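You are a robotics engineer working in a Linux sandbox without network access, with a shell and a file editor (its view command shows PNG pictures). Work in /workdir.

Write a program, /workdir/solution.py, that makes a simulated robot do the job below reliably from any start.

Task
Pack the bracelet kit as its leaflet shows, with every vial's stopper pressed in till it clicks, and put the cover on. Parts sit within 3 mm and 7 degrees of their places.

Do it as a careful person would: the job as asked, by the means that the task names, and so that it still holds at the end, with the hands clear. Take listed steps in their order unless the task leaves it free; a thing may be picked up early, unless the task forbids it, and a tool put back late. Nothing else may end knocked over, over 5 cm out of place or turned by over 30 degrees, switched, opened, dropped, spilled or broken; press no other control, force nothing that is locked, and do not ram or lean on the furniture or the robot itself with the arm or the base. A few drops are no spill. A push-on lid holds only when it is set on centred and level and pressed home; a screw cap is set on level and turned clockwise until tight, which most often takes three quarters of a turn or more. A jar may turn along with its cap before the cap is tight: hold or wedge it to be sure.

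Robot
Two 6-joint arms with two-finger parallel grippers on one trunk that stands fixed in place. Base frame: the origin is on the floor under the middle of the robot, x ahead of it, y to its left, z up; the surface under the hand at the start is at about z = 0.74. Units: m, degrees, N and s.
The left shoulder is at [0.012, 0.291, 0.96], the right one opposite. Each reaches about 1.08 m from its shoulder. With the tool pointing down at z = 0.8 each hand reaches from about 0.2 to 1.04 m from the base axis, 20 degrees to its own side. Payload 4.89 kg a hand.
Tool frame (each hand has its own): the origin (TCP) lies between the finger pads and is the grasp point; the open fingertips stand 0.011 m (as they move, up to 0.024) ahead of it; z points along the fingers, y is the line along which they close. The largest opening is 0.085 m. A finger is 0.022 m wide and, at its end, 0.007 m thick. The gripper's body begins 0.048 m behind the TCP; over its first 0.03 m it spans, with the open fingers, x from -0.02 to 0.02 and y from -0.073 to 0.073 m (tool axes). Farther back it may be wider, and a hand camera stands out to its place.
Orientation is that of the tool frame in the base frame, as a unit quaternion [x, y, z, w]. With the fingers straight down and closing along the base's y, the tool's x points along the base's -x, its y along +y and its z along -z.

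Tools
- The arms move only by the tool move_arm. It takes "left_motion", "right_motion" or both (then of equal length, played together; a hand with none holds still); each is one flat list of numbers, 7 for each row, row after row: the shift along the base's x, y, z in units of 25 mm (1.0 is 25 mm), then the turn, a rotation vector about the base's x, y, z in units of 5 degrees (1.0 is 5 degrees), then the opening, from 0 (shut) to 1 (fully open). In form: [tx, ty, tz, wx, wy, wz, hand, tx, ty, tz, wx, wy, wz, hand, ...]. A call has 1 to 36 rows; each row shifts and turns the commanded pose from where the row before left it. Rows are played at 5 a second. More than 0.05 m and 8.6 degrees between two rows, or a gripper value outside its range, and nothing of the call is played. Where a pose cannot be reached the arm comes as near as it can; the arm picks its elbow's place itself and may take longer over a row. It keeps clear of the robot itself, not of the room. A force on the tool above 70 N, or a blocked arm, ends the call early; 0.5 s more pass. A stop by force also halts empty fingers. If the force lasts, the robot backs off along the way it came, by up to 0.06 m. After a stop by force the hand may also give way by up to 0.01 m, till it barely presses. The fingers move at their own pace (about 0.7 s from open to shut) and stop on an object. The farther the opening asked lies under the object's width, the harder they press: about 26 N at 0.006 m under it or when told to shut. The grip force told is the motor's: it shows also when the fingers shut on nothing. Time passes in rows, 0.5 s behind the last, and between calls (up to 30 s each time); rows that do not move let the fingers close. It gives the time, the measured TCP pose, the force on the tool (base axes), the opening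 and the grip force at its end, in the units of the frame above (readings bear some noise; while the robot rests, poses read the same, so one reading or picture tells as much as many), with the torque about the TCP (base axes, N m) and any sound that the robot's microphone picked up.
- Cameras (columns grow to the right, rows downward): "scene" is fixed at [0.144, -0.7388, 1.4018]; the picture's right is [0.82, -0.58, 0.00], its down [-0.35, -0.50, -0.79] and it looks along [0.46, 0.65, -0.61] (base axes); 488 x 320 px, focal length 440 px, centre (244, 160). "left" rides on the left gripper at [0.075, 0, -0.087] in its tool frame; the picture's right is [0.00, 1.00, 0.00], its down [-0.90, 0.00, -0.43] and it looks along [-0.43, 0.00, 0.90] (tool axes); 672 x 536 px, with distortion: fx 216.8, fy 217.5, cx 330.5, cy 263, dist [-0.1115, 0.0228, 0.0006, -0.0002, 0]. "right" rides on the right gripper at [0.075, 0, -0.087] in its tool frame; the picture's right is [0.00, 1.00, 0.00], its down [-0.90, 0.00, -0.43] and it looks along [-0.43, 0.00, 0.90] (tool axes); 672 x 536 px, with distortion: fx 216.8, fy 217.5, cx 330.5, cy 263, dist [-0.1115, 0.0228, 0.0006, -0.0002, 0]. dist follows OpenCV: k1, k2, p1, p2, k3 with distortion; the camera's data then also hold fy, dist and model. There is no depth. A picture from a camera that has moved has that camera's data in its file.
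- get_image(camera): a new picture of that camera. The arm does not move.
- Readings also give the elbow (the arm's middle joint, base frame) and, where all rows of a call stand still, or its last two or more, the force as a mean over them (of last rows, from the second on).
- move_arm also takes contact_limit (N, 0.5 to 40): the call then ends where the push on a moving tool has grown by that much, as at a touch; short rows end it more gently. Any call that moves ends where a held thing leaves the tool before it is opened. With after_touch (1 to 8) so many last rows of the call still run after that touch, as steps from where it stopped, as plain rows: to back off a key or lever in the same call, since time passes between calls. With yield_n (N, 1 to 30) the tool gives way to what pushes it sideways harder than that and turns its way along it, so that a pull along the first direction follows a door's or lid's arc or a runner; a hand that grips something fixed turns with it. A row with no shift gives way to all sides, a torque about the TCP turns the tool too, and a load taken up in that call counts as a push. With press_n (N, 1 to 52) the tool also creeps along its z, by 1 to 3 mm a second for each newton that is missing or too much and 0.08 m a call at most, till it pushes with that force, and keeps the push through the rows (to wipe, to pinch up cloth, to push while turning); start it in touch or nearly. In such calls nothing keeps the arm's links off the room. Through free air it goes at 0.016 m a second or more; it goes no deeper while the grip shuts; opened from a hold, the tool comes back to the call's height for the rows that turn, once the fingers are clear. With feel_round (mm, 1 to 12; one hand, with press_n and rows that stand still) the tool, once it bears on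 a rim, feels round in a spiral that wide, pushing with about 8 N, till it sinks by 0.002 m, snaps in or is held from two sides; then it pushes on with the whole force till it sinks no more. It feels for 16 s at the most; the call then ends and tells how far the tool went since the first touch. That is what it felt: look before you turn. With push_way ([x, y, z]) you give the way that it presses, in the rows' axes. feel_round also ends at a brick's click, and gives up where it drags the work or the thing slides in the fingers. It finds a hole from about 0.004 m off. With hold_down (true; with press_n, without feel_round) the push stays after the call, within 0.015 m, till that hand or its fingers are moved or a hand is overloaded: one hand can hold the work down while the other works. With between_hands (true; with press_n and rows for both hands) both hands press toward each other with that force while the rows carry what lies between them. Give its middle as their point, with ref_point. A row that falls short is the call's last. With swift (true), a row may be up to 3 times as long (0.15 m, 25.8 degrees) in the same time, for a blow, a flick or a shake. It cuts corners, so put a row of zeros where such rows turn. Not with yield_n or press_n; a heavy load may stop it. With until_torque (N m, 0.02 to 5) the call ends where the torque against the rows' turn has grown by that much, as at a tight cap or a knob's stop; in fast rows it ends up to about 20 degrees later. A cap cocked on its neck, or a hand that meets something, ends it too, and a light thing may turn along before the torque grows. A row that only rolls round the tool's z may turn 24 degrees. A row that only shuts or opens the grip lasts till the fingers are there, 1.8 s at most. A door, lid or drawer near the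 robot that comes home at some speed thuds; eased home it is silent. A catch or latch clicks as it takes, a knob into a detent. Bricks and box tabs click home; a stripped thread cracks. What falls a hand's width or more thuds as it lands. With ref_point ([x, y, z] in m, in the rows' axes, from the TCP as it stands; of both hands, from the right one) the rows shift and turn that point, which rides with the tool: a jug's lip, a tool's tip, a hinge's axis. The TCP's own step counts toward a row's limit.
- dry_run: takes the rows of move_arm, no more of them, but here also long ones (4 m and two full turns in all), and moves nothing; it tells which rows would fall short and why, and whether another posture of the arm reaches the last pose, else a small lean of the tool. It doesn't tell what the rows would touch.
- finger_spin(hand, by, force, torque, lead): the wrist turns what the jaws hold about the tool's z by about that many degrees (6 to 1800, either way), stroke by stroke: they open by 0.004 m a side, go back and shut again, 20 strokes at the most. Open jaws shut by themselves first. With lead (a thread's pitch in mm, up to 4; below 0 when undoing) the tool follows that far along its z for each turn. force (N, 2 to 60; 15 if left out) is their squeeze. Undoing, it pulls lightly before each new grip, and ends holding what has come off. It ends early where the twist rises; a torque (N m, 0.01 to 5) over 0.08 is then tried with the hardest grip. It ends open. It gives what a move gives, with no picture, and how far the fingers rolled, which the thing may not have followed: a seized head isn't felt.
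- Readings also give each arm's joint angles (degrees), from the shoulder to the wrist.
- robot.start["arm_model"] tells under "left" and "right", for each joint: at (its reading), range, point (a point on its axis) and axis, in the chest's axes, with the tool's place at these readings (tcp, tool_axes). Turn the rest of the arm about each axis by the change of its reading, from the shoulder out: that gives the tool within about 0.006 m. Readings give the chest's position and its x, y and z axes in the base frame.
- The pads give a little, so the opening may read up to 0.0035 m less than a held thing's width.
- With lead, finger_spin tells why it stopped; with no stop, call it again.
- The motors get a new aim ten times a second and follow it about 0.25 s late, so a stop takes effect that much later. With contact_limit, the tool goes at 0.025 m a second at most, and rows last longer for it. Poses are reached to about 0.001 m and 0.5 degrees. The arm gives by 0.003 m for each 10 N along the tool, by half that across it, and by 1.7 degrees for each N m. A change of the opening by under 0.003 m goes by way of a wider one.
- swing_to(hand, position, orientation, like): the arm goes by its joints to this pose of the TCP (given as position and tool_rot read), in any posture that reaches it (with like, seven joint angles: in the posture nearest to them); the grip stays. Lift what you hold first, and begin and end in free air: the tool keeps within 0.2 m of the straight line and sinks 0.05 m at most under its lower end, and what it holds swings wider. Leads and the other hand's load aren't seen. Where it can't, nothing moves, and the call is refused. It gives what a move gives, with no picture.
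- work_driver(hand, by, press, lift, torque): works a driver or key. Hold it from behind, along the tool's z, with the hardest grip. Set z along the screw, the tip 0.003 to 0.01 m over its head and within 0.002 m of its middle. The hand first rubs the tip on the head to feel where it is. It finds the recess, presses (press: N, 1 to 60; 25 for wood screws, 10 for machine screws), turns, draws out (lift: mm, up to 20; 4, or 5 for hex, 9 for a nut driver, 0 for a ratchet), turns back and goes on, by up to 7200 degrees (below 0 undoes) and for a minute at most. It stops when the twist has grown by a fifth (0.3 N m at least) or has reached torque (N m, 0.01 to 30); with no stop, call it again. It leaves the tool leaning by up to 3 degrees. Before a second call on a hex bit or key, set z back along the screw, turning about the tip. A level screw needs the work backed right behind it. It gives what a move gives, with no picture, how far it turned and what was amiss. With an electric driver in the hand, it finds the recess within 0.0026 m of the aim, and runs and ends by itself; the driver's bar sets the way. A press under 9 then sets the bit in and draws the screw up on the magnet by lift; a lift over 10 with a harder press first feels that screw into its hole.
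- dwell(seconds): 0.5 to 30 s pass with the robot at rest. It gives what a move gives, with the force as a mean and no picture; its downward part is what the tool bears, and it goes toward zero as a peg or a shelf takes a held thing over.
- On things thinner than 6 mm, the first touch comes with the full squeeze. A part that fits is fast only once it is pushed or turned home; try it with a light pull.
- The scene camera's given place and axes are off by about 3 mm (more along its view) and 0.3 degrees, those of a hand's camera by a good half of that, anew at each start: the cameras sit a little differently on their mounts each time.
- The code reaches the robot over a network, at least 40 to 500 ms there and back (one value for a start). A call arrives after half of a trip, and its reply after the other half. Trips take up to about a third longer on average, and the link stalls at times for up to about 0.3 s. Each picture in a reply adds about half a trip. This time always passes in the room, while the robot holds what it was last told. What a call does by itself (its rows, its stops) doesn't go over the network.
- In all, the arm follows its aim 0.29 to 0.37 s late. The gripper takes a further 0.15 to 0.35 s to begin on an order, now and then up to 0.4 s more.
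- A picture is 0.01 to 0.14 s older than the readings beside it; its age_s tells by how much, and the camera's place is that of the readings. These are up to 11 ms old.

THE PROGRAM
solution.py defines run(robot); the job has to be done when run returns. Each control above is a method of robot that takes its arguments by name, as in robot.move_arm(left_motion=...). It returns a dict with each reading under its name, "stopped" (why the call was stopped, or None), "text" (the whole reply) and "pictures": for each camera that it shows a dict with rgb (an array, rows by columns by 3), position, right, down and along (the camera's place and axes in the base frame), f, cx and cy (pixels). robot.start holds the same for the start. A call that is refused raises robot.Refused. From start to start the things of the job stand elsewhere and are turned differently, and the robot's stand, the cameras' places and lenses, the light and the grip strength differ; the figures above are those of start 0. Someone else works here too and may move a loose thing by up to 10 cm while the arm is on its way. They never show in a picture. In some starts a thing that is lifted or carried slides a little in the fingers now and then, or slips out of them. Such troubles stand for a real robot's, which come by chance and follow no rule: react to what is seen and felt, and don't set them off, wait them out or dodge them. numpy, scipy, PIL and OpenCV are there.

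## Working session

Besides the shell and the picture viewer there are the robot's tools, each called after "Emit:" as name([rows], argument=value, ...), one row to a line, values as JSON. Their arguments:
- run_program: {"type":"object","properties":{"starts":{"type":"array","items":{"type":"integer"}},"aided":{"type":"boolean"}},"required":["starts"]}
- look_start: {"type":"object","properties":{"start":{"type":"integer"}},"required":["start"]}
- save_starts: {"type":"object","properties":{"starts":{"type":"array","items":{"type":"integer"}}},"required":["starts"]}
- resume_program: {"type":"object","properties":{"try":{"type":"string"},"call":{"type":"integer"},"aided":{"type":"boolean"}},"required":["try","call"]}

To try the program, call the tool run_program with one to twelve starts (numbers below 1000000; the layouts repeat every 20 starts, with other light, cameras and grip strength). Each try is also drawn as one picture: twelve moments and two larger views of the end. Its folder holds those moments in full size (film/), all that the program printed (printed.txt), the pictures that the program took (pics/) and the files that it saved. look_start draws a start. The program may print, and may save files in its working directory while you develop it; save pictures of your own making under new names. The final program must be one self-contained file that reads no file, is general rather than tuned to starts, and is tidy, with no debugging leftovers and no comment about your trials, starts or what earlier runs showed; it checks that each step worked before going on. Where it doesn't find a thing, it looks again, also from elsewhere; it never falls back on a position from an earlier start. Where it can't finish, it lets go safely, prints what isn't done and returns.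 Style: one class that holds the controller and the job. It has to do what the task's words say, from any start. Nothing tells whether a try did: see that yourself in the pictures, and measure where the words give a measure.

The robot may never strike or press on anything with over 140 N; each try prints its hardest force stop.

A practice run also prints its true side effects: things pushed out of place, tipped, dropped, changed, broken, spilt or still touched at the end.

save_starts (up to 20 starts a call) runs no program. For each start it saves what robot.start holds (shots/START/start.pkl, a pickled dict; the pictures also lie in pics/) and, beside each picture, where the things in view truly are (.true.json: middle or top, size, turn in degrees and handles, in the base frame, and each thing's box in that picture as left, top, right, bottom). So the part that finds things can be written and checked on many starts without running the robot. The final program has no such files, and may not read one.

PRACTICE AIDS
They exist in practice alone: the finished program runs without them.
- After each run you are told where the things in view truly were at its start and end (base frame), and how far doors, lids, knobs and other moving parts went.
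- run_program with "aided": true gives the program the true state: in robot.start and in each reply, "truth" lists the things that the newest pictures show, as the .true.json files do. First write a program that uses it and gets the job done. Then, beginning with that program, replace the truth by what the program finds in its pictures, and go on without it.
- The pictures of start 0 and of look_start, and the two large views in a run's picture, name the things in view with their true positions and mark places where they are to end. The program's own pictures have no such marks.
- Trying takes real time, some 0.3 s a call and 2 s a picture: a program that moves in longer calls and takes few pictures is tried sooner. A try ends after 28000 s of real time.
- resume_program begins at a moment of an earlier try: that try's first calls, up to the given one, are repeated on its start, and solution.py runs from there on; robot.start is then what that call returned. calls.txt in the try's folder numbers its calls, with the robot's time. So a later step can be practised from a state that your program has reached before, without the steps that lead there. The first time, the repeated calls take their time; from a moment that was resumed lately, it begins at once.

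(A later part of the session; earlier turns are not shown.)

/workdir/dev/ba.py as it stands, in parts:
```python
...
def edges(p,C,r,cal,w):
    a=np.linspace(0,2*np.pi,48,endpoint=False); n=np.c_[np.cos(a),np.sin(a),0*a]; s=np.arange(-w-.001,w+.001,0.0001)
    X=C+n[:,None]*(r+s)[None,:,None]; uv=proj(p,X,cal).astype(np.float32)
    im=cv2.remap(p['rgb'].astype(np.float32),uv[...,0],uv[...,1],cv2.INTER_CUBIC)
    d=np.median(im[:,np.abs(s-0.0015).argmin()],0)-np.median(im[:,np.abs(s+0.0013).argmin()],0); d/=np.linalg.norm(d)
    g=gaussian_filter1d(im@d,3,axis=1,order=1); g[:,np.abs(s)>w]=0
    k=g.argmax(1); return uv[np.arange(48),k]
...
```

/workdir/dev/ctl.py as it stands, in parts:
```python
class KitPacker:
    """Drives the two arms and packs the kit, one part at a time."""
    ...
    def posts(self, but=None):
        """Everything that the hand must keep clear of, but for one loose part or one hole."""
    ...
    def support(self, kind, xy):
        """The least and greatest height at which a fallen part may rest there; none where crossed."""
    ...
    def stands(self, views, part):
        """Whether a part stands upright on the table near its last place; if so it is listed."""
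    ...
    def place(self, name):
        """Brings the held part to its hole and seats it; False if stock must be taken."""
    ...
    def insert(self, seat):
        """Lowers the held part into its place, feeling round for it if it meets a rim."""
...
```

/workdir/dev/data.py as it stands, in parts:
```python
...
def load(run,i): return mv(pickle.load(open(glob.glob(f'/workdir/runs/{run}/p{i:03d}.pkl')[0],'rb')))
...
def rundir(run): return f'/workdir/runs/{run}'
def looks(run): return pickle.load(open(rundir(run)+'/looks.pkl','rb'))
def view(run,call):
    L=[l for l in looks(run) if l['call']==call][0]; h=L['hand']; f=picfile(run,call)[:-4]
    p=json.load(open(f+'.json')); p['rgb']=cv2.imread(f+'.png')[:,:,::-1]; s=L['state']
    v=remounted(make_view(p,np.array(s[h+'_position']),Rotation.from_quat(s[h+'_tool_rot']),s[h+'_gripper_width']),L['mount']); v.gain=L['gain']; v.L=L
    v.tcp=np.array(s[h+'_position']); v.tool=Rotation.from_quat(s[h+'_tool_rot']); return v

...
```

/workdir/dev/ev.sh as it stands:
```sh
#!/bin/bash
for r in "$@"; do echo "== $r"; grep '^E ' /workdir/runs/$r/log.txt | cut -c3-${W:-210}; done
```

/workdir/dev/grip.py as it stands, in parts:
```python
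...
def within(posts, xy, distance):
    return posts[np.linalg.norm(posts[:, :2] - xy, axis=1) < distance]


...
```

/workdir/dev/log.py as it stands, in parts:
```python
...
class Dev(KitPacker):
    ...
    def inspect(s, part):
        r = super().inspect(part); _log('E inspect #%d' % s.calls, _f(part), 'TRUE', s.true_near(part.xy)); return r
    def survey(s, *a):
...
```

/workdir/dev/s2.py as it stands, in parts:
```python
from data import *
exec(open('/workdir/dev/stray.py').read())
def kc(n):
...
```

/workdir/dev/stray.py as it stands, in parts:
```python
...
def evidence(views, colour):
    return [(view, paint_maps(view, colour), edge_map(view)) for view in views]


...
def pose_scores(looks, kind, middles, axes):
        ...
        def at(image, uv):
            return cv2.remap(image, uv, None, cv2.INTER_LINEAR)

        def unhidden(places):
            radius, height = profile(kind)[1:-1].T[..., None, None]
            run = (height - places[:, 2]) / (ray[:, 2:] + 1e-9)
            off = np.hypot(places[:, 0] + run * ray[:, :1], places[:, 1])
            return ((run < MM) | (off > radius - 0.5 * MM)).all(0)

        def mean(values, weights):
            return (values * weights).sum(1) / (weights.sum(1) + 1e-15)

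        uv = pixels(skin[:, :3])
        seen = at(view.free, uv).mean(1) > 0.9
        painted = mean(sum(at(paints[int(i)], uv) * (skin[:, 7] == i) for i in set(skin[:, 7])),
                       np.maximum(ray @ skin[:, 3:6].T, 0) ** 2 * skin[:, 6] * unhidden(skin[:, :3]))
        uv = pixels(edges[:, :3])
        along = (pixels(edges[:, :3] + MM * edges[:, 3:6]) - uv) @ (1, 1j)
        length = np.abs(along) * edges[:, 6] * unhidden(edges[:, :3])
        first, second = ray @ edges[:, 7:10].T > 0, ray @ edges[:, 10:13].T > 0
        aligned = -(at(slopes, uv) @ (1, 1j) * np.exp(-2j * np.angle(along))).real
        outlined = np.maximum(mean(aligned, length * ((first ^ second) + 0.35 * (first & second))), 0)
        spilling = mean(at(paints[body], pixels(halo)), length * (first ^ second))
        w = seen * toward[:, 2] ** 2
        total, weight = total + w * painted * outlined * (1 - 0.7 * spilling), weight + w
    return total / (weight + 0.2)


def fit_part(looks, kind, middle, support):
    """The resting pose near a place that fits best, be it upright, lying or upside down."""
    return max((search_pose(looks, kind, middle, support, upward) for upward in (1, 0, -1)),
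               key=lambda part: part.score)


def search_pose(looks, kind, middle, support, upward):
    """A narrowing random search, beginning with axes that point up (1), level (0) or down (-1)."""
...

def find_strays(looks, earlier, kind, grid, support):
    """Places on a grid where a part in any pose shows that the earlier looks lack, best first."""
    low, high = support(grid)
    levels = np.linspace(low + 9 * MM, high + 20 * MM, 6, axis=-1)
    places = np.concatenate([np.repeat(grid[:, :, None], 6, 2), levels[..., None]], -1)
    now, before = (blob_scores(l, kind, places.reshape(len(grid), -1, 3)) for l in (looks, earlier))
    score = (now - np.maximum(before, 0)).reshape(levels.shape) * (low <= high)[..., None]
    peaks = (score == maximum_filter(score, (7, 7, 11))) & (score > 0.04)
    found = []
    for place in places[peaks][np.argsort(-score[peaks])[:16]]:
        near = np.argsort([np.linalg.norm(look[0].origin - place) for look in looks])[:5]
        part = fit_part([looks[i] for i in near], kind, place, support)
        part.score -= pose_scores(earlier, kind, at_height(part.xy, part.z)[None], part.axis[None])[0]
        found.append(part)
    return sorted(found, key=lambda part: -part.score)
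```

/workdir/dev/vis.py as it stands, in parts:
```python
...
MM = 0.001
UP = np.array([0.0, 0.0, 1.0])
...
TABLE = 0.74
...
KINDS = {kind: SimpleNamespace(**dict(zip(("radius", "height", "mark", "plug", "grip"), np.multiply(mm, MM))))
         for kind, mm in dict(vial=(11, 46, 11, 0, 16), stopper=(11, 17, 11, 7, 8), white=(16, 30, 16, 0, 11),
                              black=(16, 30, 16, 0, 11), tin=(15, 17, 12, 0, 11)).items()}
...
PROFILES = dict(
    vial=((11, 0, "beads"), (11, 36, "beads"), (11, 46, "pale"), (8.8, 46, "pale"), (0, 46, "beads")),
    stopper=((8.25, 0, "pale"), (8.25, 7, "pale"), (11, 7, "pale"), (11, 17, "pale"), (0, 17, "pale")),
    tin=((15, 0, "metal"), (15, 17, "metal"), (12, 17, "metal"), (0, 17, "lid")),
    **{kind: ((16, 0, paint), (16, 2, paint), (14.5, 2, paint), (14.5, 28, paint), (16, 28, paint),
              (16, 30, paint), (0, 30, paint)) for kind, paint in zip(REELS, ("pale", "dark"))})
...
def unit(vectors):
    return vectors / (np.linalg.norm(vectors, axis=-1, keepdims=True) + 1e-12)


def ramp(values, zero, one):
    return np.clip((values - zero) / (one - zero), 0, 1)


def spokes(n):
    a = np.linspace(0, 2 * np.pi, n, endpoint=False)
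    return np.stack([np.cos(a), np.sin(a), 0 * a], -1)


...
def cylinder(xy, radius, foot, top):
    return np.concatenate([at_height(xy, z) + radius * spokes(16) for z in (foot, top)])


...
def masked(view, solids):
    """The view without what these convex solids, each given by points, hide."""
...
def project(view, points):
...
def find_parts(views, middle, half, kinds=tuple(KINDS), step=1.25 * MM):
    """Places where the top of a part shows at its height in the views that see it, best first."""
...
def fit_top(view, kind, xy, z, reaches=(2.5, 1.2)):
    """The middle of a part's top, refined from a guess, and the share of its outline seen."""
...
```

Emit:
run_program(starts=[4,9], aided=true)

```text
start 4: the program ran to its end; ended at 1887 s after 765 calls; force stops 0; side effects: none; picture: runs/017_start4/film.png
truly, at the start (base frame, m): kit tray middle [0.575, 0.09, 0.75], turned -90.0 degrees; red bead vial middle [0.648, -0.063, 0.763], turned 46.0 degrees; orange bead vial middle [0.569, 0.245, 0.763], turned 75.0 degrees; yellow bead vial middle [0.49, -0.135, 0.763], turned 135.0 degrees; green bead vial middle [0.475, 0.093, 0.763], turned 15.0 degrees; teal bead vial middle [0.442, 0.154, 0.763], turned -88.0 degrees; blue bead vial middle [0.736, -0.044, 0.763], turned -127.0 degrees; purple bead vial middle [0.468, 0.271, 0.763], turned 116.0 degrees; pink bead vial middle [0.535, -0.13, 0.763], turned -95.0 degrees; black elastic reel middle [0.732, -0.163, 0.755], turned -68.0 degrees; white elastic reel middle [0.442, 0.351, 0.755], turned -172.0 degrees; clasp tin middle [0.393, 0.166, 0.748], turned 25.0 degrees; kit cover middle [0.73, 0.146, 0.783], turned -85.0 degrees; vial stopper middle [0.49, 0.174, 0.748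], turned -165.0 degrees; vial stopper middle [0.63, 0.279, 0.748], turned -140.0 degrees; vial stopper middle [0.484, 0.037, 0.748], turned -42.0 degrees
truly, at the end (base frame, m): kit tray middle [0.577, 0.083, 0.75], turned -91.0 degrees; kit cover middle [0.578, 0.082, 0.787], turned -91.0 degrees; dark stopper stand middle [0.6, -0.508, 0.766], turned -90.0 degrees; round red stone middle [0.575, 0.538, 0.746], turned -90.0 degrees; round blue stone middle [0.575, 0.482, 0.746], turned -90.0 degrees; stopper knob middle [0.497, -0.361, 0.757], turned 90.0 degrees; stopper knob middle [0.552, -0.361, 0.757], turned 90.0 degrees; square orange stone middle [0.64, 0.538, 0.746], turned -125.0 degrees; oval teal stone middle [0.64, 0.482, 0.746], turned -20.0 degrees; gold disc bead middle [0.497, -0.305, 0.754], turned -90.0 degrees; bottle stopper middle [0.715, -0.508, 0.807], turned -90.0 degrees; bottle stopper middle [0.715, -0.456, 0.807], turned -90.0 degrees; white ball bead middle [0.552, -0.305, 0.756], turned -90.0 degrees; bead board middle [0.58, -0.333, 0.747], turned -90.0 degrees; pale stock block middle [0.715, -0.508, 0.766], turned -90.0 degrees; oval purple stone middle [0.705, 0.538, 0.746], turned -50.0 degrees
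The kit is packed and covered.

start 9: the program ran to its end; ended at 5060 s after 1637 calls; force stops 4, the hardest at 85 N; side effects: vial yellow on the floor; picture: runs/017_start9/film.png
truly, at the start (base frame, m): kit tray middle [0.525, 0.14, 0.75], turned -90.0 degrees; red bead vial middle [0.66, -0.179, 0.763], turned -67.0 degrees; orange bead vial middle [0.444, 0.302, 0.763], turned -166.0 degrees; yellow bead vial middle [0.573, -0.024, 0.763], turned 179.0 degrees; green bead vial middle [0.524, 0.378, 0.763], turned 39.0 degrees; teal bead vial middle [0.446, 0.176, 0.763], turned 99.0 degrees; blue bead vial middle [0.624, 0.323, 0.763], turned 40.0 degrees; purple bead vial middle [0.368, 0.358, 0.763], turned 23.0 degrees; pink bead vial middle [0.377, -0.158, 0.763], turned 144.0 degrees; black elastic reel middle [0.395, -0.005, 0.755], turned 126.0 degrees; white elastic reel middle [0.432, 0.411, 0.755], turned 15.0 degrees; clasp tin middle [0.637, 0.397, 0.748], turned 91.0 degrees; kit cover middle [0.665, 0.155, 0.783], turned -100.0 degrees; vial stopper middle [0.473, 0.346, 0.748], turned 117.0 degrees; vial stopper middle [0.678, 0.303, 0.748], turned 144.0 degrees; vial stopper middle [0.7, 0.409, 0.748], turned 179.0 degrees
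truly, at the end (base frame, m): 
The kit is packed and covered.
```

```bash
cd /workdir; W=230 dev/ev.sh 017_start4; W=230 dev/ev.sh 017_start9 | head -70
```

```text
== 017_start4
survey #35 19 new [] ODD 
FUMBLE #54 ('vial', 'orange') 12 19
FAIL #57 place (orange)
survey #74 17 new [] ODD {'orange bead vial [599. 148. 783.] 0'}
find_strays vial (< vial 603 147 772.3 tilt 0/-180 s0.07>,< vial 481 -205 756.4 tilt 108/-115 s0.04>,< vial 419 368 754.5 tilt 99/7 s0.04>,< vial 467 370 752.0 tilt 90/-178 s0.03>)
inspect #86 <orange vial 603 147 772.3 tilt 0/-180 s0.07> TRUE orange bead vial [599. 148. 783.] tilt 0
fit < vial 598 148 782.7 tilt 0/0 s0.23>
took #91 (array([-60.,  -0.]), 'w', 0.0218)
set_down #94 <orange vial 545 252 763.0 tilt 0/-16 s0.00>
inspect #106 <orange vial 545 252 763.0 tilt 0/-16 s0.00> TRUE orange bead vial [546. 252. 763.] tilt 0
stands <orange vial 545 251 763.0 tilt 0/0 s0.60>
FUMBLE #139 ('vial', 'green') 13 19
FAIL #142 place (green)
survey #159 15 new [] ODD {'green bead vial [575. 123. 783.] 0'}
find_strays vial (< vial 574 123 783.1 tilt 0/0 s0.18>,< vial 558 105 763.7 tilt 51/65 s0.02>,< vial 551 58 751.2 tilt 93/-89 s0.00>)
inspect #171 <green vial 574 123 783.1 tilt 0/0 s0.18> TRUE green bead vial [575. 123. 783.] tilt 0
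fit < vial 574 123 782.8 tilt 0/-180 s0.20>
took #175 (array([0., 0.]), 'w', 0.0218)
set_down #178 <green vial 545 252 763.0 tilt 0/168 s0.00>
inspect #190 <green vial 545 252 763.0 tilt 0/168 s0.00> TRUE green bead vial [546. 253. 763.] tilt 0
stands <green vial 545 252 763.0 tilt 0/0 s0.63>
FUMBLE #240 ('vial', 'purple') 9 18
FAIL #243 place (purple)
survey #260 12 new [] ODD {'purple bead vial [459. 212. 751.] 90'}
find_strays vial (< vial 458 211 750.1 tilt 90/175 s0.39>,< vial 703 525 764.5 tilt 154/78 s0.01>)
inspect #272 <purple vial 458 211 750.1 tilt 90/175 s0.39> TRUE purple bead vial [459. 212. 751.] tilt 90
fit < vial 458 211 750.6 tilt 90/174 s0.35>
took #276 (array([-6., 28.]), 'w', 0.022)
set_down #279 <purple vial 440 223 763.0 tilt 0/-15 s0.00>
inspect #291 <purple vial 440 223 763.0 tilt 0/-15 s0.00> TRUE purple bead vial [440. 223. 763.] tilt 0
fit < vial 439 222 762.9 tilt 0/0 s0.24>
took #295 (array([ 0., -0.]), 'w', 0.0218)
set_down #298 <purple vial 440 223 763.0 tilt 0/153 s0.00>
inspect #310 <purple vial 440 223 763.0 tilt 0/153 s0.00> TRUE purple bead vial [442. 222. 763.] tilt 0
fit < vial 441 222 762.4 tilt 0/-180 s0.25>
took #314 (array([ 0., -0.]), 'w', 0.0216)
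set_down #317 <purple vial 440 223 763.0 tilt 0/138 s0.00>
inspect #329 <purple vial 440 223 763.0 tilt 0/138 s0.00> TRUE purple bead vial [440. 223. 763.] tilt 0
fit < vial 440 222 762.1 tilt 0/-0 s0.24>
took #333 (array([-0.,  0.]), 'w', 0.0218)
set_down #336 <purple vial 440 223 763.0 tilt 0/138 s0.00>
inspect #348 <purple vial 440 223 763.0 tilt 0/138 s0.00> TRUE purple bead vial [440. 222. 763.] tilt 0
fit < vial 440 222 762.6 tilt 0/-180 s0.25>
took #352 (array([ 0., -0.]), 'w', 0.022)
set_down #355 <purple vial 440 223 763.0 tilt 0/138 s0.00>
inspect #367 <purple vial 440 223 763.0 tilt 0/138 s0.00> TRUE purple bead vial [440. 223. 763.] tilt 0
fit < vial 440 223 762.2 tilt 0/-180 s0.25>
took #371 (array([ 0., -0.]), 'w', 0.0217)
set_down #374 <purple vial 440 223 763.0 tilt 0/138 s0.00>
FAIL #374 stand_up (<purple vial 458 211 750.1 tilt 90/175 s0.39>)
survey #392 13 new ['<purple vial 440 221 763.0 tilt 0/0 s0.71>'] ODD 
inspect #404 <purple vial 440 221 763.0 tilt 0/0 s0.71> TRUE purple bead vial [441. 222. 763.] tilt 0
find_strays vial (< vial 440 221 762.8 tilt 0/0 s0.13>,< vial 440 221 762.6 tilt 0/0 s0.13>,< vial 703 528 765.9 tilt 155/88 s0.05>,< vial 704 532 764.5 tilt 161/105 s0.03>)
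inspect #416 <purple vial 440 221 762.8 tilt 0/0 s0.13> TRUE purple bead vial [441. 222. 763.] tilt 0
fit < vial 440 222 762.0 tilt 0/0 s0.25>
took #420 (array([ 0., -0.]), 'w', 0.0218)
set_down #423 <purple vial 440 223 763.0 tilt 0/138 s0.00>
inspect #435 <purple vial 440 223 763.0 tilt 0/138 s0.00> TRUE purple bead vial [440. 222. 763.] tilt 0
fit < vial 439 222 762.4 tilt 0/0 s0.25>
took #439 (array([ 0., -0.]), 'w', 0.0216)
STOP #440 stopped in row 9 (left hand): the held thing left the tool; the commanded pose is now the measured o
FAIL #440 go 
set_down #441 None
FAIL #441 stand_up (<purple vial 440 221 762.8 tilt 0/0 s0.13>)
inspect #453 <purple vial 440 221 762.6 tilt 0/0 s0.13> TRUE purple bead vial [438. 229. 763.] tilt 0
stands <purple vial 437 228 763.0 tilt 0/0 s0.56>
FUMBLE #474 ('vial', 'pink') 16 19
FAIL #477 place (pink)
survey #494 11 new [] ODD {'pink bead vial [610.   7. 783.] 0'}
find_strays vial (< vial 609 7 781.7 tilt 0/-0 s0.24>,< vial 600 7 814.1 tilt 155/0 s0.03>,< vial 616 -20 816.8 tilt 0/0 s0.03>,< vial 601 170 810.1 tilt 11/3 s0.03>)
inspect #505 <pink vial 609 7 781.7 tilt 0/-0 s0.24> TRUE pink bead vial [610.   7. 783.] tilt 0
fit < vial 610 7 782.6 tilt 0/0 s0.29>
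took #509 (array([0., 0.]), 'w', 0.0214)
set_down #512 <pink vial 665 -62 763.0 tilt 0/110 s0.00>
inspect #524 <pink vial 665 -62 763.0 tilt 0/110 s0.00> TRUE pink bead vial [665. -63. 763.] tilt 0
stands <pink vial 663 -62 763.0 tilt 0/0 s0.77>
FUMBLE #571 ('stopper', 'yellow') 17 24
FAIL #574 place (yellow)
survey #591 8 new [] ODD 
find_strays stopper (< stopper 562 -9 768.3 tilt 0/0 s0.43>,< stopper 596 55 791.5 tilt 180/0 s0.21>,< stopper 555 93 791.5 tilt 180/0 s0.17>,< stopper 597 93 791.5 tilt 180/0 s0.17>)
inspect #602 < stopper 562 -9 768.3 tilt 0/0 s0.43> TRUE pink bead vial [555.  56. 768.] tilt 0
fit < stopper 561 -9 768.5 tilt 0/0 s0.43>
took #606 (array([0., 0.]), 'w', 0.0223)
set_down #609 < stopper 530 -77 748.5 tilt 0/-56 s0.00>
inspect #621 < stopper 530 -77 748.5 tilt 0/-56 s0.00> TRUE vial stopper [484.  37. 748.] tilt 0
stands < stopper 529 -77 748.5 tilt 0/0 s0.75>
end feels 1 calls 765 pics 234 t 1886.6 cpu 120
== 017_start9
survey #37 19 new [] ODD 
FUMBLE #44 ('vial', 'red') 15 22
FAIL #47 place (red)
survey #64 18 new [] ODD 
find_strays vial (< vial 627 53 827.0 tilt 0/180 s0.37>,< vial 638 -18 763.7 tilt 40/102 s0.05>,< vial 647 47 764.8 tilt 32/167 s0.04>,< vial 618 399 764.9 tilt 174/47 s0.04>)
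inspect #72 <red vial 627 53 827.0 tilt 0/180 s0.37> TRUE red bead vial [626.  53. 827.] tilt 0
fit < vial 626 53 827.3 tilt 0/180 s0.36>
took #75 (array([ 0., -0.]), 'w', 0.0219)
set_down #78 <red vial 620 -67 763.0 tilt 0/167 s0.00>
inspect #90 <red vial 620 -67 763.0 tilt 0/167 s0.00> TRUE red bead vial [620. -68. 763.] tilt 0
stands <red vial 620 -67 763.0 tilt 0/0 s0.67>
FUMBLE #125 ('vial', 'yellow') 10 19
FAIL #128 place (yellow)
survey #145 16 new [] ODD {'yellow bead vial [596. 128. 751.] 90'}
find_strays vial (< vial 597 128 750.8 tilt 90/78 s0.49>,< vial 713 419 753.5 tilt 81/-142 s0.07>,< vial 566 121 828.5 tilt 176/94 s0.05>,< vial 547 -154 751.1 tilt 90/-148 s0.03>)
inspect #157 <yellow vial 597 128 750.8 tilt 90/78 s0.49> TRUE yellow bead vial [596. 128. 751.] tilt 90
fit < vial 597 128 750.6 tilt 90/79 s0.47>
took #161 (array([-11.,  14.]), 'w', 0.0462)
set_down #165 <yellow vial 590 -22 751.0 tilt 90/-40 s0.00>
inspect #178 <yellow vial 590 -22 751.0 tilt 90/-40 s0.00> TRUE yellow bead vial [596. -15. 751.] tilt 90
fit < vial 597 -15 750.5 tilt 90/-39 s0.48>
took #182 (array([141.,  28.]), 'w', 0.022)
set_down #185 <yellow vial 560 -67 763.0 tilt 0/114 s0.00>
inspect #197 <yellow vial 560 -67 763.0 tilt 0/114 s0.00> TRUE yellow bead vial [561. -66. 763.] tilt 0
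stands <yellow vial 562 -66 763.0 tilt 0/0 s0.65>
FUMBLE #230 ('vial', 'teal') 6 14
FAIL #233 place (teal)
survey #250 15 new ['<teal vial 418 144 763.0 tilt 0/0 s0.69>'] ODD 
inspect #262 <teal vial 418 144 763.0 tilt 0/0 s0.69> TRUE teal bead vial [417. 143. 763.] tilt 0
find_strays vial (< vial 418 143 763.2 tilt 0/0 s0.22>,< vial 693 296 755.7 tilt 75/155 s0.04>,< vial 820 269 755.5 tilt 105/80 s0.03>,< vial 577 114 816.0 tilt 90/82 s0.03>)
inspect #274 <teal vial 418 143 763.2 tilt 0/0 s0.22> TRUE teal bead vial [417. 143. 763.] tilt 0
stands <teal vial 416 143 763.0 tilt 0/0 s0.55>
FUMBLE #336 ('stopper', 'red') 7 21
FAIL #339 place (red)
survey #356 10 new [] ODD {'vial stopper [741. 531. 748.] 180'}
find_strays stopper (< stopper 551 108 791.5 tilt 180/0 s0.23>,< stopper 510 224 791.5 tilt 180/0 s0.21>,< stopper 509 184 791.5 tilt 180/0 s0.21>,< stopper 551 184 791.5 tilt 180/-0 s0.21>)
inspect #368 < stopper 551 108 791.5 tilt 180/0 s0.23> TRUE green bead vial [550. 108. 768.] tilt 0
fit < stopper 550 109 791.5 tilt 180/0 s0.19>
took #372 (array([30., 28.]), 'w', 0.0221)
set_down #376 < stopper 425 128 751.0 tilt 90/81 s0.00>
inspect #388 < stopper 425 128 751.0 tilt 90/81 s0.00> TRUE green bead vial [430. 152. 751.] tilt 90
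fit < stopper 427 132 751.1 tilt 82/85 s0.17>
took #393 (array([-95.,  28.]), 'w', 0.0215)
set_down #396 < stopper 425 143 748.5 tilt 0/-136 s0.00>
inspect #408 < stopper 425 143 748.5 tilt 0/-136 s0.00> TRUE green bead vial [425. 143. 763.] tilt 180
fit < stopper 407 133 750.7 tilt 61/15 s0.02>
FAIL #408 stand_up (< stopper 551 108 791.5 tilt 180/0 s0.23>)
inspect #420 < stopper 510 224 791.5 tilt 180/0 s0.21> TRUE teal bead vial [509. 224. 768.] tilt 0
fit < stopper 510 224 791.5 tilt 180/0 s0.17>
took #424 (array([-30.,  28.]), 'w', 0.022)
set_down #428 < stopper 425 232 751.0 tilt 90/63 s0.00>
inspect #440 < stopper 425 232 751.0 tilt 90/63 s0.00> TRUE teal bead vial [433. 254. 751.] tilt 90
fit < stopper 425 237 750.7 tilt 77/66 s0.15>
took #445 (array([-114.,   14.]), 'w', 0.0217)
set_down #448 < stopper 425 248 748.5 tilt 0/90 s0.00>
inspect #460 < stopper 425 248 748.5 tilt 0/90 s0.00> TRUE teal bead vial [425. 248. 763.] tilt 180
fit < stopper 407 261 751.0 tilt 68/50 s0.01>
FAIL #460 stand_up (< stopper 510 224 791.5 tilt 180/0 s0.21>)
inspect #472 < stopper 509 184 791.5 tilt 180/0 s0.21> TRUE blue bead vial [508. 184. 768.] tilt 0
fit < stopper 509 185 791.5 tilt 180/0 s0.17>
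took #477 (array([-60.,  28.]), 'w', 0.0219)
set_down #480 < stopper 425 188 751.0 tilt 90/88 s0.00>
inspect #492 < stopper 425 188 751.0 tilt 90/88 s0.00> TRUE blue bead vial [408. 195. 751.] tilt 90
fit < stopper 406 181 751.1 tilt 84/-96 s0.16>
took #495 None
inspect #507 < stopper 406 181 751.1 tilt 84/-96 s0.16> TRUE blue bead vial [408. 195. 751.] tilt 90
fit < stopper 406 174 751.4 tilt 93/81 s0.18>
took #512 (array([-99.,  28.]), 'w', 0.0218)
set_down #515 < stopper 410 188 748.5 tilt 0/21 s0.00>
```

```bash
cd /workdir && W=170 dev/ev.sh 017_start9 | tail -n +71 | grep -E "STOP|FUMBLE|survey|SKIP|find_str" | cut -c1-190 | head -40; grep -B3 "too high\|above 70\|force on the tool was\|blocked" runs/017_start9/log.txt | cut -c1-260 | head -20; cat dev/m.py
```

```text
FUMBLE #560 ('stopper', 'yellow') 11 15
survey #581 7 new [] ODD {'teal bead vial [427. 259. 763.] 180', 'vial stopper [619. 244. 751.] 90', 'vial stopper [741. 531. 748.] 180', 'green bead vial [431. 135. 76
find_strays stopper (< stopper 622 241 750.0 tilt 22/161 s0.28>,< stopper 552 146 791.6 tilt 180/0 s0.19>,< stopper 509 148 791.5 tilt 180/0 s0.18>,< stopper 553 223 80
STOP #610 stopped in row 36 (left hand): the force on the tool passed its limit at 70 N (the readings are from
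STOP #643 stopped in row 3 (left hand): the force on the tool passed its limit at 85 N (the readings are from 
find_strays stopper (< stopper 622 241 750.0 tilt 22/161 s0.28>,< stopper 552 146 791.6 tilt 180/0 s0.19>,< stopper 509 148 791.5 tilt 180/0 s0.18>,< stopper 553 223 80
STOP #722 stopped in row 3 (right hand): the force on the tool passed its limit at 81 N (the readings are from
SKIP ('stopper', 'yellow')
FUMBLE #799 ('stopper', 'green') 15 20
survey #819 6 new [] ODD 
find_strays stopper (< stopper 607 71 812.4 tilt 0/180 s0.51>,< stopper 621 241 749.6 tilt 18/142 s0.28>,< stopper 565 224 808.5 tilt 180/0 s0.21>,< stopper 564 185 808
find_strays stopper (< stopper 607 71 812.4 tilt 0/180 s0.51>,< stopper 621 241 749.6 tilt 18/142 s0.28>,< stopper 565 224 808.5 tilt 180/0 s0.21>,< stopper 564 185 808
STOP #984 stopped in row 10 (left hand): the force on the tool passed its limit at 70 N (the readings are from
SKIP ('stopper', 'green')
survey #1123 8 new ['< stopper 445 160 748.5 tilt 0/0 s0.76>', '< stopper 429 261 748.5 tilt 0/0 s0.47>'] ODD 
SKIP ('stopper', 'teal')
survey #1253 8 new ['< stopper 445 160 748.5 tilt 0/0 s0.76>', '< stopper 428 260 748.5 tilt 0/0 s0.45>'] ODD 
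survey #1390 9 new ['< stopper 445 159 748.5 tilt 0/0 s0.76>', '< stopper 428 260 748.5 tilt 0/0 s0.47>', '< stopper 459 189 748.5 tilt 0/0 s0.45>', '< stopper 619 243 
SKIP ('stopper', 'blue')
FUMBLE #1409 ('stopper', 'purple') 9 17
survey #1429 7 new ['< stopper 428 259 748.5 tilt 0/0 s0.48>', '< stopper 459 189 748.5 tilt 0/0 s0.44>'] ODD 
SKIP ('stopper', 'purple')
# m.py cols scale crop|- run:call,call ...
from data import *
cols=int(sys.argv[1]); sc=float(sys.argv[2]); crop=None if sys.argv[3]=='-' else [int(a) for a in sys.argv[3].split(',')]
ims=[]
for a in sys.argv[4:]:
    run,cs=a.split(':')
    for c in cs.split(','):
        f=picfile(run,int(c)) if c.isdigit() else f'/workdir/runs/{run}/{c}'
        im=cv2.imread(f)
        if crop: im=im[crop[1]:crop[3],crop[0]:crop[2]]
        im=cv2.resize(im,None,fx=sc,fy=sc,interpolation=cv2.INTER_CUBIC); cv2.putText(im,f"{run[9:]}:{c[:4]}",(3,14),0,0.5,(0,255,255),1); ims.append(im)
H=max(i.shape[0] for i in ims);W=max(i.shape[1] for i in ims)
out=np.zeros((-(-len(ims)//cols)*H,cols*W,3),np.uint8)
for k,im in enumerate(ims): out[k//cols*H:k//cols*H+im.shape[0],k%cols*W:k%cols*W+im.shape[1]]=im
cv2.imwrite('/workdir/v/m.png',out)
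```

```bash
cd /workdir && grep -B4 "^E STOP" runs/017_start9/log.txt | grep -v "fit_t\|  [<>] go" | sed 's/ rot \[[^]]*\]//; s/ M \[[^]]*\]//' | cut -c1-200 | head -22; grep "^E " runs/017_start9/log.txt | awk '/survey #581/,/SKIP/' | grep -v "survey\|find_str" | cut -c3-150 | head -12; python3 - <<'EOF'
import sys; sys.path.insert(0,'/workdir/dev')
from data import *
L=looks('017_start9'); print([(l['call'],l['hand'][0],np.round(l['state'][l['hand']+'_position'],2).tolist()) for l in L if 339<l['call']<=356][:4], [l['call'] for l in L if 581<l['call']<=596])
EOF
```

```text
E took #609 (array([74., -0.]), 'w', 0.022)
  > set_down () #609
    #610 t1778 left [429.2 142.  844.8] err [0. 0. 0.] yaw -37 pitch -4 F [0.2, -0.2, 4.4] w 0.022  ['stops so far: 1, the hardest at 70 N', 'stopped in row 36 (left hand): the force on the tool passe
E STOP #610 stopped in row 36 (left hand): the force on the tool passed its limit at 70 N (the readings are from
--
  > set_down () #640
    #642 t1873 left [423.2 131.9 801.3] err [-0.8 -2.1 13.5] yaw -97 pitch -62 F [-7.5, 8.9, 52.9] w 0.022  ['stops so far: 1, the hardest at 70 N']
    #643 t1874 left [423.7 132.2 801.5] err [0. 0. 0.] yaw -97 pitch -63 F [-2.2, 1.6, 10.1] w 0.022  ['stops so far: 2, the hardest at 85 N', 'stopped in row 3 (left hand): the force on the tool pass
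E STOP #643 stopped in row 3 (left hand): the force on the tool passed its limit at 85 N (the readings are from 
--
    #720 t2150 right [426.7 142.7 809.3] err [ 1.9  0.6 13.6] yaw 57 pitch 0 F [-4.9, -3.2, 35.1] w 0.0222  ['stops so far: 2, the hardest at 85 N']
    #721 t2151 right [426.9 142.8 809.2] err [ 2.1  0.6 13.4] yaw 57 pitch 0 F [-3.3, -5.1, 64.6] w 0.0222  ['stops so far: 2, the hardest at 85 N']
    #722 t2152 right [427.4 143.2 809.9] err [0. 0. 0.] yaw 57 pitch 0 F [-1.9, -0.2, 5.4] w 0.0222  ['stops so far: 3, the hardest at 85 N', 'stopped in row 3 (right hand): the force on the tool pass
E STOP #722 stopped in row 3 (right hand): the force on the tool passed its limit at 81 N (the readings are from
--
  > insert (0.8176) #982
    #983 t2966 left [561.7 109.  816.9] err [ 1.3 -0.6  0.8] yaw 0 pitch 0 F [0.9, -0.3, 0.1] w 0.0222 {'contact_limit': 6} ['stops so far: 3, the hardest at 85 N']
    #984 t2972 left [559.1 110.1 783.9] err [0. 0. 0.] yaw 0 pitch 0 F [0.1, -1.1, 0.1] w 0.0222 {'press_n': 10, 'feel_round': 3} ['the left tool went since the first touch: [-0.0025, 0.0017, -0.0024]
E STOP #984 stopped in row 10 (left hand): the force on the tool passed its limit at 70 N (the readings are from
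inspect #593 < stopper 622 241 750.0 tilt 22/161 s0.28> TRUE vial stopper [619. 244. 751.] tilt 90
fit < stopper 621 244 749.9 tilt 22/-136 s0.25>
FAIL #593 take (< stopper 621 244 749.9 tilt 22/-136 s0.25>)
FAIL #593 stand_up (< stopper 622 241 750.0 tilt 22/161 s0.28>)
inspect #605 < stopper 552 146 791.6 tilt 180/0 s0.19> TRUE yellow bead vial [551. 147. 768.] tilt 0
fit < stopper 550 147 793.9 tilt 16/179 s0.17>
took #609 (array([74., -0.]), 'w', 0.022)
STOP #610 stopped in row 36 (left hand): the force on the tool passed its limit at 70 N (the readings are from
FAIL #610 go 
set_down #611 < stopper 425 143 748.5 tilt 0/135 s0.00>
inspect #624 < stopper 425 143 748.5 tilt 0/135 s0.00> TRUE green bead vial [433. 129. 763.] tilt 180
fit < stopper 429 164 750.1 tilt 86/30 s0.04>
[(341, 'l', [0.51, 0.22, 0.96]), (343, 'l', [0.51, 0.4, 0.96]), (345, 'l', [0.68, 0.4, 0.96]), (347, 'l', [0.68, 0.22, 0.96])] [584, 587, 590, 593, 596]
```

```bash
cd /workdir && python3 dev/m.py 2 0.85 - 017_start9:345,584 017_start9:593,368
```

```text
(no output)
```

View /workdir/v/m.png

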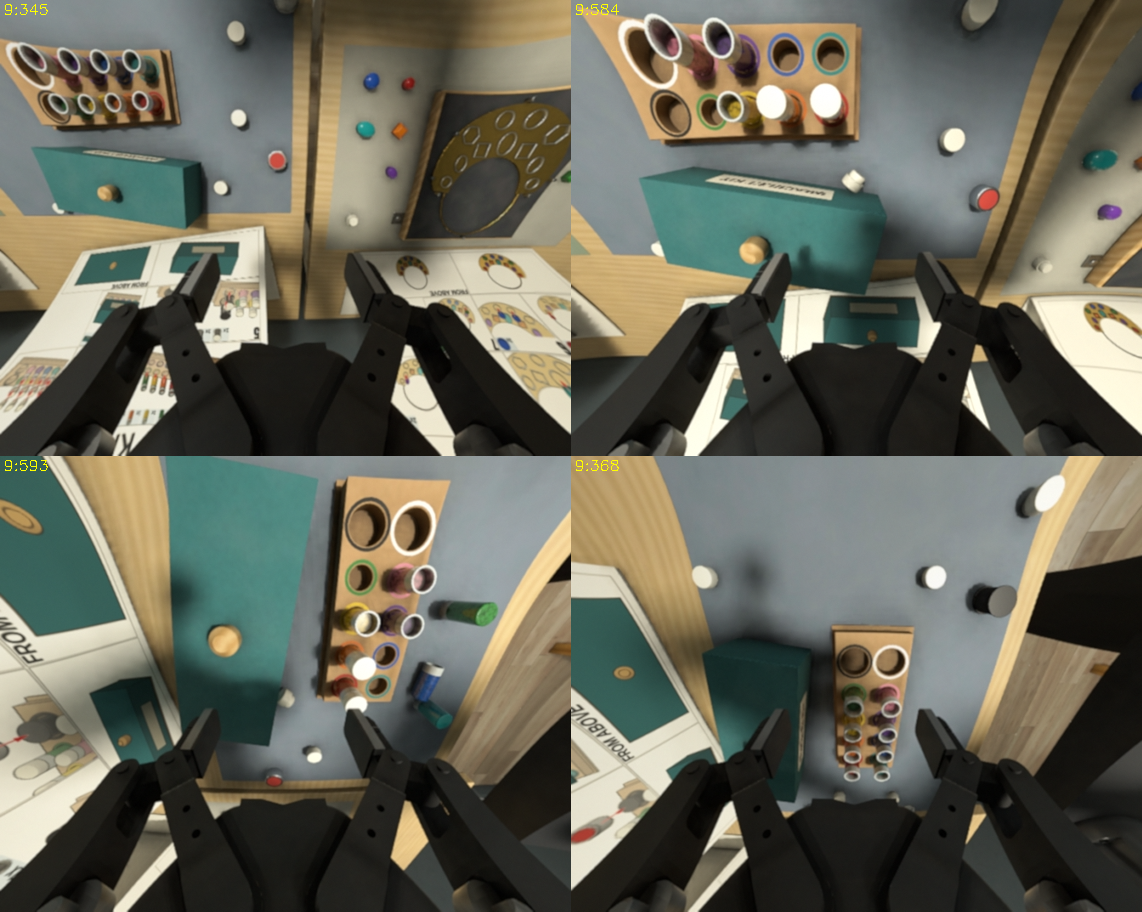

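```bash
cd /workdir
cat > dev/q.py <<'EOF'
import sys; sys.path.insert(0,'/workdir/dev')
from data import *
import functools, data
for f in ('stray','grip','ctl'): exec(open(f'/workdir/dev/{f}.py').read())
data.looks=looks=functools.lru_cache(None)(data.looks)
def kc(n):
    w=n.split(); return ('vial',w[0]) if w[-1]=='vial' else ('stopper',None) if w[-1]=='stopper' else ('tin',None) if w[-1]=='tin' else (w[0],None)
def fake(L):
    s=KitPacker.__new__(KitPacker); s.tray,s.cover,s.middle,s.loose,s.packed=L['tray'],L['cover'],L['middle'],list(L['loose']),{k:list(v) for k,v in L['packed'].items()}
    s.arms={h:SimpleNamespace(axis=np.array([.06,y])) for h,y in(('left',.42),('right',-.42))}; return s
def things(L): T=L['truth']; return T['things'] if isinstance(T,dict) else T or []
def groups(run,who='inspect',n=4):
    G=[l for l in looks(run) if l['who']==who]; return [G[i:i+n] for i in range(0,len(G)-n+1,n)]
def draw(v,kind,m,a,sz=50,k=2.2):
    u=project(v,m); im=np.clip(cv2.resize(cv2.getRectSubPix(v.rgb,(sz,sz),tuple(map(float,u))),None,fx=k,fy=k,interpolation=cv2.INTER_CUBIC),0,255).astype(np.uint8)[:,:,::-1].copy()
    if a is None: return im
    e=unit(np.cross(a,[0.3,0.5,0.1])); f=np.cross(a,e); S=spokes(24); P=[r for r in PROFILES[kind] if r[0]]
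    for j,(r,h,_) in enumerate((P[0],max(P,key=lambda r:(r[1],r[0])))):
        p=(project(v,m+(h*MM-KINDS[kind].height/2)*a+r*MM*(S[:,:1]*e+S[:,1:2]*f))-u+sz/2)*k
        cv2.polylines(im,[np.int32(p*16)],True,[(255,255,0),(255,0,255)][j],1,cv2.LINE_AA,4)
    return im
def tilt(p): return np.degrees(np.arccos(np.clip(p.axis[2],-1,1)))
def sheet(ims,cols):
    ims=ims+[ims[0]*0]*(-len(ims)%cols); cv2.imwrite('/workdir/v/m.png',np.vstack([np.hstack(ims[i:i+cols]) for i in range(0,len(ims),cols)]))
EOF
cat > dev/q1.py <<'EOF'
from q import *
import re
# standing detector on close views
for run in ('017_start4','017_start9'):
    log=[l for l in open(rundir(run)+'/log.txt') if l.startswith('E inspect')]
    for G,l in list(zip(groups(run),log))[:24]:
        m=re.match(r'E inspect #(\d+) <(\S*) (\S+) (\S+) (\S+) (\S+) .*TRUE (.*)',l); xy=np.array([float(m[4]),float(m[5])])/1000
        V=[view(run,g['call']) for g in G]; P=find_parts(V,xy,(0.02,0.02),(m[3],))
        per=[(lambda P:round(float(P[0].score),2) if P else 0)(find_parts([v],xy,(0.02,0.02),(m[3],))) for v in V]
        print(run[4:],m[1],m[3],'%.2f'%(P[0].score if P else 0),per,'shares',[round(fit_top(v,m[3],P[0].xy,TABLE+KINDS[m[3]].height)[1],2) for v in V] if P else '',m[7][-45:].replace(' bead',''))
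EOF
cd dev && python3 q1.py
```

```text
start4 86 vial 0.00 [0.29, 0.27, 0, 0] shares  orange vial [599. 148. 783.] tilt 0
start4 106 vial 0.61 [0.78, 0.69, 0.32, 0.39] shares [1.0, 1.0, 0.9, 0.81] orange vial [546. 252. 763.] tilt 0
start4 171 vial 0.00 [0, 0.28, 0.29, 0.31] shares  green vial [575. 123. 783.] tilt 0
start4 190 vial 0.60 [0.77, 0.67, 0.25, 0.39] shares [1.0, 1.0, 0.9, 0.94] green vial [546. 253. 763.] tilt 0
start4 272 vial 0.00 [0, 0, 0, 0] shares  purple vial [459. 212. 751.] tilt 90
start4 291 vial 0.53 [0.77, 0.61, 0, 0.31] shares [1.0, 1.0, 0.62, 0.75] purple vial [440. 223. 763.] tilt 0
start4 310 vial 0.57 [0.77, 0.64, 0, 0.46] shares [1.0, 1.0, 0.67, 0.88] purple vial [442. 222. 763.] tilt 0
start4 329 vial 0.51 [0.77, 0.62, 0, 0.31] shares [1.0, 1.0, 0.58, 0.6] purple vial [440. 223. 763.] tilt 0
start4 348 vial 0.54 [0.79, 0.62, 0, 0.32] shares [1.0, 1.0, 0.71, 0.96] purple vial [440. 222. 763.] tilt 0
start4 367 vial 0.52 [0.74, 0.66, 0, 0.37] shares [1.0, 1.0, 0.65, 0.81] purple vial [440. 223. 763.] tilt 0
start4 404 vial 0.52 [0.72, 0.62, 0, 0.39] shares [1.0, 1.0, 0.67, 0.67] purple vial [441. 222. 763.] tilt 0
start4 416 vial 0.48 [0.72, 0.67, 0, 0.3] shares [1.0, 1.0, 0.62, 0.67] purple vial [441. 222. 763.] tilt 0
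start4 435 vial 0.56 [0.79, 0.67, 0, 0.35] shares [1.0, 1.0, 0.58, 0.69] purple vial [440. 222. 763.] tilt 0
start4 453 vial 0.57 [0.71, 0.67, 0, 0.39] shares [0.98, 1.0, 0.81, 0.81] purple vial [438. 229. 763.] tilt 0
start4 505 vial 0.00 [0, 0, 0, 0] shares  pink vial [610.   7. 783.] tilt 0
start4 524 vial 0.75 [0.77, 0.58, 0.61, 0.67] shares [1.0, 1.0, 0.96, 1.0] pink vial [665. -63. 763.] tilt 0
start4 602 stopper 0.00 [0.66, 0.49, 0.38, 0.45] shares  pink vial [555.  56. 768.] tilt 0
start4 621 stopper 0.75 [0.73, 0.69, 0.53, 0.68] shares [0.9, 0.98, 0.81, 0.85] vial stopper [484.  37. 748.] tilt 0
start9 72 vial 0.00 [0, 0, 0, 0] shares  red vial [626.  53. 827.] tilt 0
start9 90 vial 0.68 [0.73, 0.6, 0.57, 0.6] shares [1.0, 1.0, 0.88, 1.0] red vial [620. -68. 763.] tilt 0
start9 157 vial 0.00 [0.26, 0, 0, 0.34] shares  yellow vial [596. 128. 751.] tilt 90
start9 178 vial 0.00 [0, 0, 0, 0] shares  yellow vial [596. -15. 751.] tilt 90
start9 197 vial 0.62 [0.71, 0.58, 0.29, 0.57] shares [1.0, 0.98, 0.83, 1.0] yellow vial [561. -66. 763.] tilt 0
start9 262 vial 0.54 [0.66, 0.59, 0.32, 0.29] shares [0.9, 1.0, 0.9, 0.77] teal vial [417. 143. 763.] tilt 0
start9 274 vial 0.55 [0.61, 0.57, 0.38, 0.37] shares [1.0, 0.98, 0.9, 0.73] teal vial [417. 143. 763.] tilt 0
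start9 368 stopper 0.00 [0, 0, 0, 0] shares  green vial [550. 108. 768.] tilt 0
start9 388 stopper 0.00 [0, 0, 0, 0.28] shares  green vial [430. 152. 751.] tilt 90
start9 408 stopper 0.00 [0, 0, 0, 0] shares  green vial [425. 143. 763.] tilt 180
start9 420 stopper 0.00 [0, 0, 0, 0] shares  teal vial [509. 224. 768.] tilt 0
start9 440 stopper 0.00 [0, 0, 0, 0.33] shares  teal vial [433. 254. 751.] tilt 90
start9 460 stopper 0.00 [0, 0, 0, 0] shares  teal vial [425. 248. 763.] tilt 180
start9 472 stopper 0.00 [0, 0, 0, 0] shares  blue vial [508. 184. 768.] tilt 0
start9 492 stopper 0.00 [0, 0, 0, 0] shares  blue vial [408. 195. 751.] tilt 90
start9 507 stopper 0.00 [0, 0, 0, 0] shares  blue vial [408. 195. 751.] tilt 90
start9 527 stopper 0.00 [0, 0, 0, 0] shares  blue vial [438. 221. 751.] tilt 90
start9 593 stopper 0.41 [0.42, 0.35, 0.41, 0.29] shares [0.38, 0.25, 0.29, 0.38] vial stopper [619. 244. 751.] tilt 90
start9 605 stopper 0.00 [0, 0.34, 0, 0] shares  yellow vial [551. 147. 768.] tilt 0
start9 624 stopper 0.00 [0, 0.28, 0, 0] shares  green vial [433. 129. 763.] tilt 180
start9 636 stopper 0.00 [0, 0, 0, 0] shares  purple vial [508. 148. 768.] tilt 0
start9 657 stopper 0.00 [0, 0.26, 0, 0] shares  purple vial [417. 156. 751.] tilt 90
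start9 669 stopper 0.42 [0.41, 0.34, 0.42, 0.3] shares [0.29, 0.33, 0.33, 0.38] vial stopper [619. 244. 751.] tilt 90
start9 681 stopper 0.00 [0, 0.29, 0, 0] shares  orange vial [552. 184. 768.] tilt 0
```

```bash
cd /workdir && cat dev/ed.py && python3 - <<'EOF'
import sys; sys.path.insert(0,'/workdir/dev')
s=open('/workdir/dev/stray.py').read()
def rep(a,b):
    global s
    assert s.count(a)==1,a
    s=s.replace(a,b)
rep('''        seen = at(view.free, uv).mean(1) > 0.9
        painted = mean(sum(at(paints[int(i)], uv) * (skin[:, 7] == i) for i in set(skin[:, 7])),
                       np.maximum(ray @ skin[:, 3:6].T, 0) ** 2 * skin[:, 6] * unhidden(skin[:, :3]))
''','''        area = np.maximum(ray @ skin[:, 3:6].T, 0) ** 2 * skin[:, 6] * unhidden(skin[:, :3])
        free = at(view.free, uv)
        painted = mean(sum(at(paints[int(i)], uv) * (skin[:, 7] == i) for i in set(skin[:, 7])), area * free)
''')
rep("length = np.abs(along) * edges[:, 6] * unhidden(edges[:, :3])","length = np.abs(along) * edges[:, 6] * unhidden(edges[:, :3]) * at(view.free, uv)")
rep('''        w = seen * toward[:, 2] ** 2
        total, weight = total + w * painted * outlined * (1 - 0.7 * spilling), weight + w''','''        w = ramp(mean(free, area), 0.5, 1) * toward[:, 2] ** 2
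        total, weight = total + w * painted ** POWER * outlined * (1 - 0.7 * spilling), weight + w''')
rep('''def fit_part(looks, kind, middle, support):
    """The resting pose near a place that fits best, be it upright, lying or upside down."""
''','''def past_posts(view, middle, posts):
    """The view without the posts that stand between the camera and a place."""
    return masked(view, [cylinder(post[:2], post[2], middle[2] - 0.015, post[3])
                         for post in within(posts, middle[:2], 0.06)
                         if post[3] > middle[2] + 8 * MM and np.linalg.norm(post[:2] - middle[:2]) > post[2]
                         and (view.origin[:2] - post[:2]) @ (middle[:2] - post[:2]) < 0])


def fit_part(looks, kind, middle, support, posts):
    """The resting pose near a place that fits best, be it upright, lying or upside down."""
    looks = [(past_posts(view, middle, posts), *maps) for view, *maps in looks]
''')
rep("def find_strays(looks, earlier, kind, grid, support):","def find_strays(looks, earlier, kind, grid, support, posts):")
rep("kind, place, support)","kind, place, support, posts)")
s+="POWER=2\n"
open('/workdir/dev/stray.py','w').write(s)
EOF
cat > dev/q2.py <<'EOF'
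from q import *
import q,re
def cases():
    out=[]
    for run in ('015_start0','015_start6','015_start17'):
        D=pickle.load(open(rundir(run)+'/strays.pkl','rb')); D['middle']=D['tray'][:2]; D['loose']=[p for p in D['loose'] if p.score>0.5 and all(np.linalg.norm(p.xy-t['centre'][:2])>.007 for t in D['strays'])]
        for p in D['loose']: p.z=TABLE+KINDS[p.kind].height/2; p.axis=UP
        for t in D['strays']: out.append((run,t['calls'],fake(D),*kc(t['name']),np.array(t['centre'])+[.003,-.003,.002],t))
    for run,keep in (('017_start4',(86,171,272,291,505,602,621)),('017_start9',(72,157,178,368,420,472,593,605,636,681))):
        log=[l for l in open(rundir(run)+'/log.txt') if l.startswith('E inspect')]
        for G,l in zip(groups(run),log):
            m=re.match(r'E inspect #(\d+) <(\S*) (\S+) (\S+) (\S+) (\S+) ',l)
            if int(m[1]) in keep:
                mid=np.array([float(m[i]) for i in (4,5,6)])/1000; T=[t for g in G for t in things(g) if t['name'].split()[-1]==m[3] and np.linalg.norm(t['centre'][:2]-mid[:2])<.015]
                out.append((run,[g['call'] for g in G],fake(G[0]),m[3],m[2] or None,mid,T[0] if T else None))
    return out
if __name__=='__main__':
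  for run,calls,S,kind,col,mid,t in cases():
    if kind not in sys.argv[1].split(','): continue
    V=[view(run,c) for c in calls]; L=[(past_posts(v,mid,S.posts()),*m) for v,*m in evidence(V,col)]; line='%s %4d %s %s |'%(run[4:],calls[-1],(col or kind)[:4],'t%3d z%.0f'%(t['tilt'],t['centre'][2]*1000) if t else '  ---    ')
    for pw in (1,2,3):
        q.POWER=pw; P=[search_pose(L,kind,mid,lambda xy:S.support(kind,xy),u) for u in (1,0,-1)]; p=max(P,key=lambda p:p.score)
        line+=' '.join('%.2f'%p.score for p in P)+' t%3d e%2.0f | '%(tilt(p),np.linalg.norm(np.r_[p.xy,p.z]-t['centre'])*1000 if t else 0)
    F=find_parts(V[:2],mid[:2],(.015,.015),(kind,)); print(line,'%.2f'%(F[0].score if F else 0))
EOF
cd dev && time python3 q2.py stopper,tin,white,black
```

```text
class F:
    def __init__(s,p): s.p=p; s.s=open(p).read()
    def cut(s,a,b,new):
        i=s.s.index(a); j=s.s.index(b,i+1) if b else len(s.s); s.s=s.s[:i]+new+s.s[j:]
    def rep(s,a,b):
        assert s.s.count(a)>=1,a; s.s=s.s.replace(a,b)
    def save(s): open(s.p,'w').write(s.s)
start0  265 blac t 90 z756 |0.18 0.30 0.17 t 90 e 2 | 0.15 0.27 0.16 t 90 e 2 | 0.14 0.24 0.15 t 90 e 2 |  0.00
start6  253 whit t180 z755 |0.50 0.18 0.50 t179 e 1 | 0.46 0.16 0.46 t179 e 1 | 0.42 0.14 0.42 t179 e 1 |  0.38
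start6  262 tin t 87 z755 |0.05 0.20 0.12 t 85 e 1 | 0.02 0.15 0.07 t 85 e 1 | 0.01 0.11 0.04 t 86 e 1 |  0.00
start17  264 blac t 90 z756 |0.17 0.36 0.17 t 90 e 1 | 0.16 0.35 0.15 t 90 e 1 | 0.15 0.34 0.14 t 90 e 1 |  0.00
start17  272 tin t 10 z751 |0.26 0.15 0.09 t  5 e 2 | 0.23 0.12 0.04 t  8 e 1 | 0.20 0.10 0.02 t  4 e 2 |  0.74
start17  280 stop t  0 z768 |0.49 0.29 0.42 t  0 e 1 | 0.48 0.30 0.40 t  0 e 0 | 0.46 0.25 0.38 t  0 e 1 |  0.32
start4  602 stop   ---     |0.43 0.29 0.33 t  0 e 0 | 0.41 0.30 0.31 t  0 e 0 | 0.39 0.28 0.30 t  0 e 0 |  0.00
start4  621 stop   ---     |0.52 0.38 0.31 t  0 e 0 | 0.49 0.37 0.27 t  0 e 0 | 0.46 0.33 0.33 t  0 e 0 |  0.76
start9  368 stop   ---     |0.18 0.12 0.19 t179 e 0 | 0.12 0.06 0.11 t 14 e 0 | 0.08 0.05 0.07 t  5 e 0 |  0.00
start9  420 stop   ---     |0.17 0.10 0.17 t179 e 0 | 0.09 0.06 0.10 t179 e 0 | 0.08 0.04 0.06 t  7 e 0 |  0.00
start9  472 stop   ---     |0.14 0.10 0.17 t179 e 0 | 0.10 0.05 0.09 t  6 e 0 | 0.07 0.03 0.05 t  3 e 0 |  0.00
start9  593 stop t 90 z751 |0.26 0.25 0.26 t160 e 3 | 0.24 0.22 0.22 t 17 e 2 | 0.22 0.22 0.19 t 86 e 1 |  0.41
start9  605 stop   ---     |0.17 0.11 0.17 t179 e 0 | 0.11 0.06 0.09 t  8 e 0 | 0.07 0.03 0.05 t  1 e 0 |  0.00
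start9  636 stop   ---     |0.16 0.10 0.17 t179 e 0 | 0.10 0.06 0.10 t 12 e 0 | 0.07 0.04 0.06 t  0 e 0 |  0.00
start9  681 stop   ---     |0.01 0.01 0.12 t178 e 0 | 0.00 0.05 0.00 t 66 e 0 | 0.01 0.01 0.03 t172 e 0 |  0.00
real	0m24.568s
user	0m24.543s
sys	0m0.176s
```

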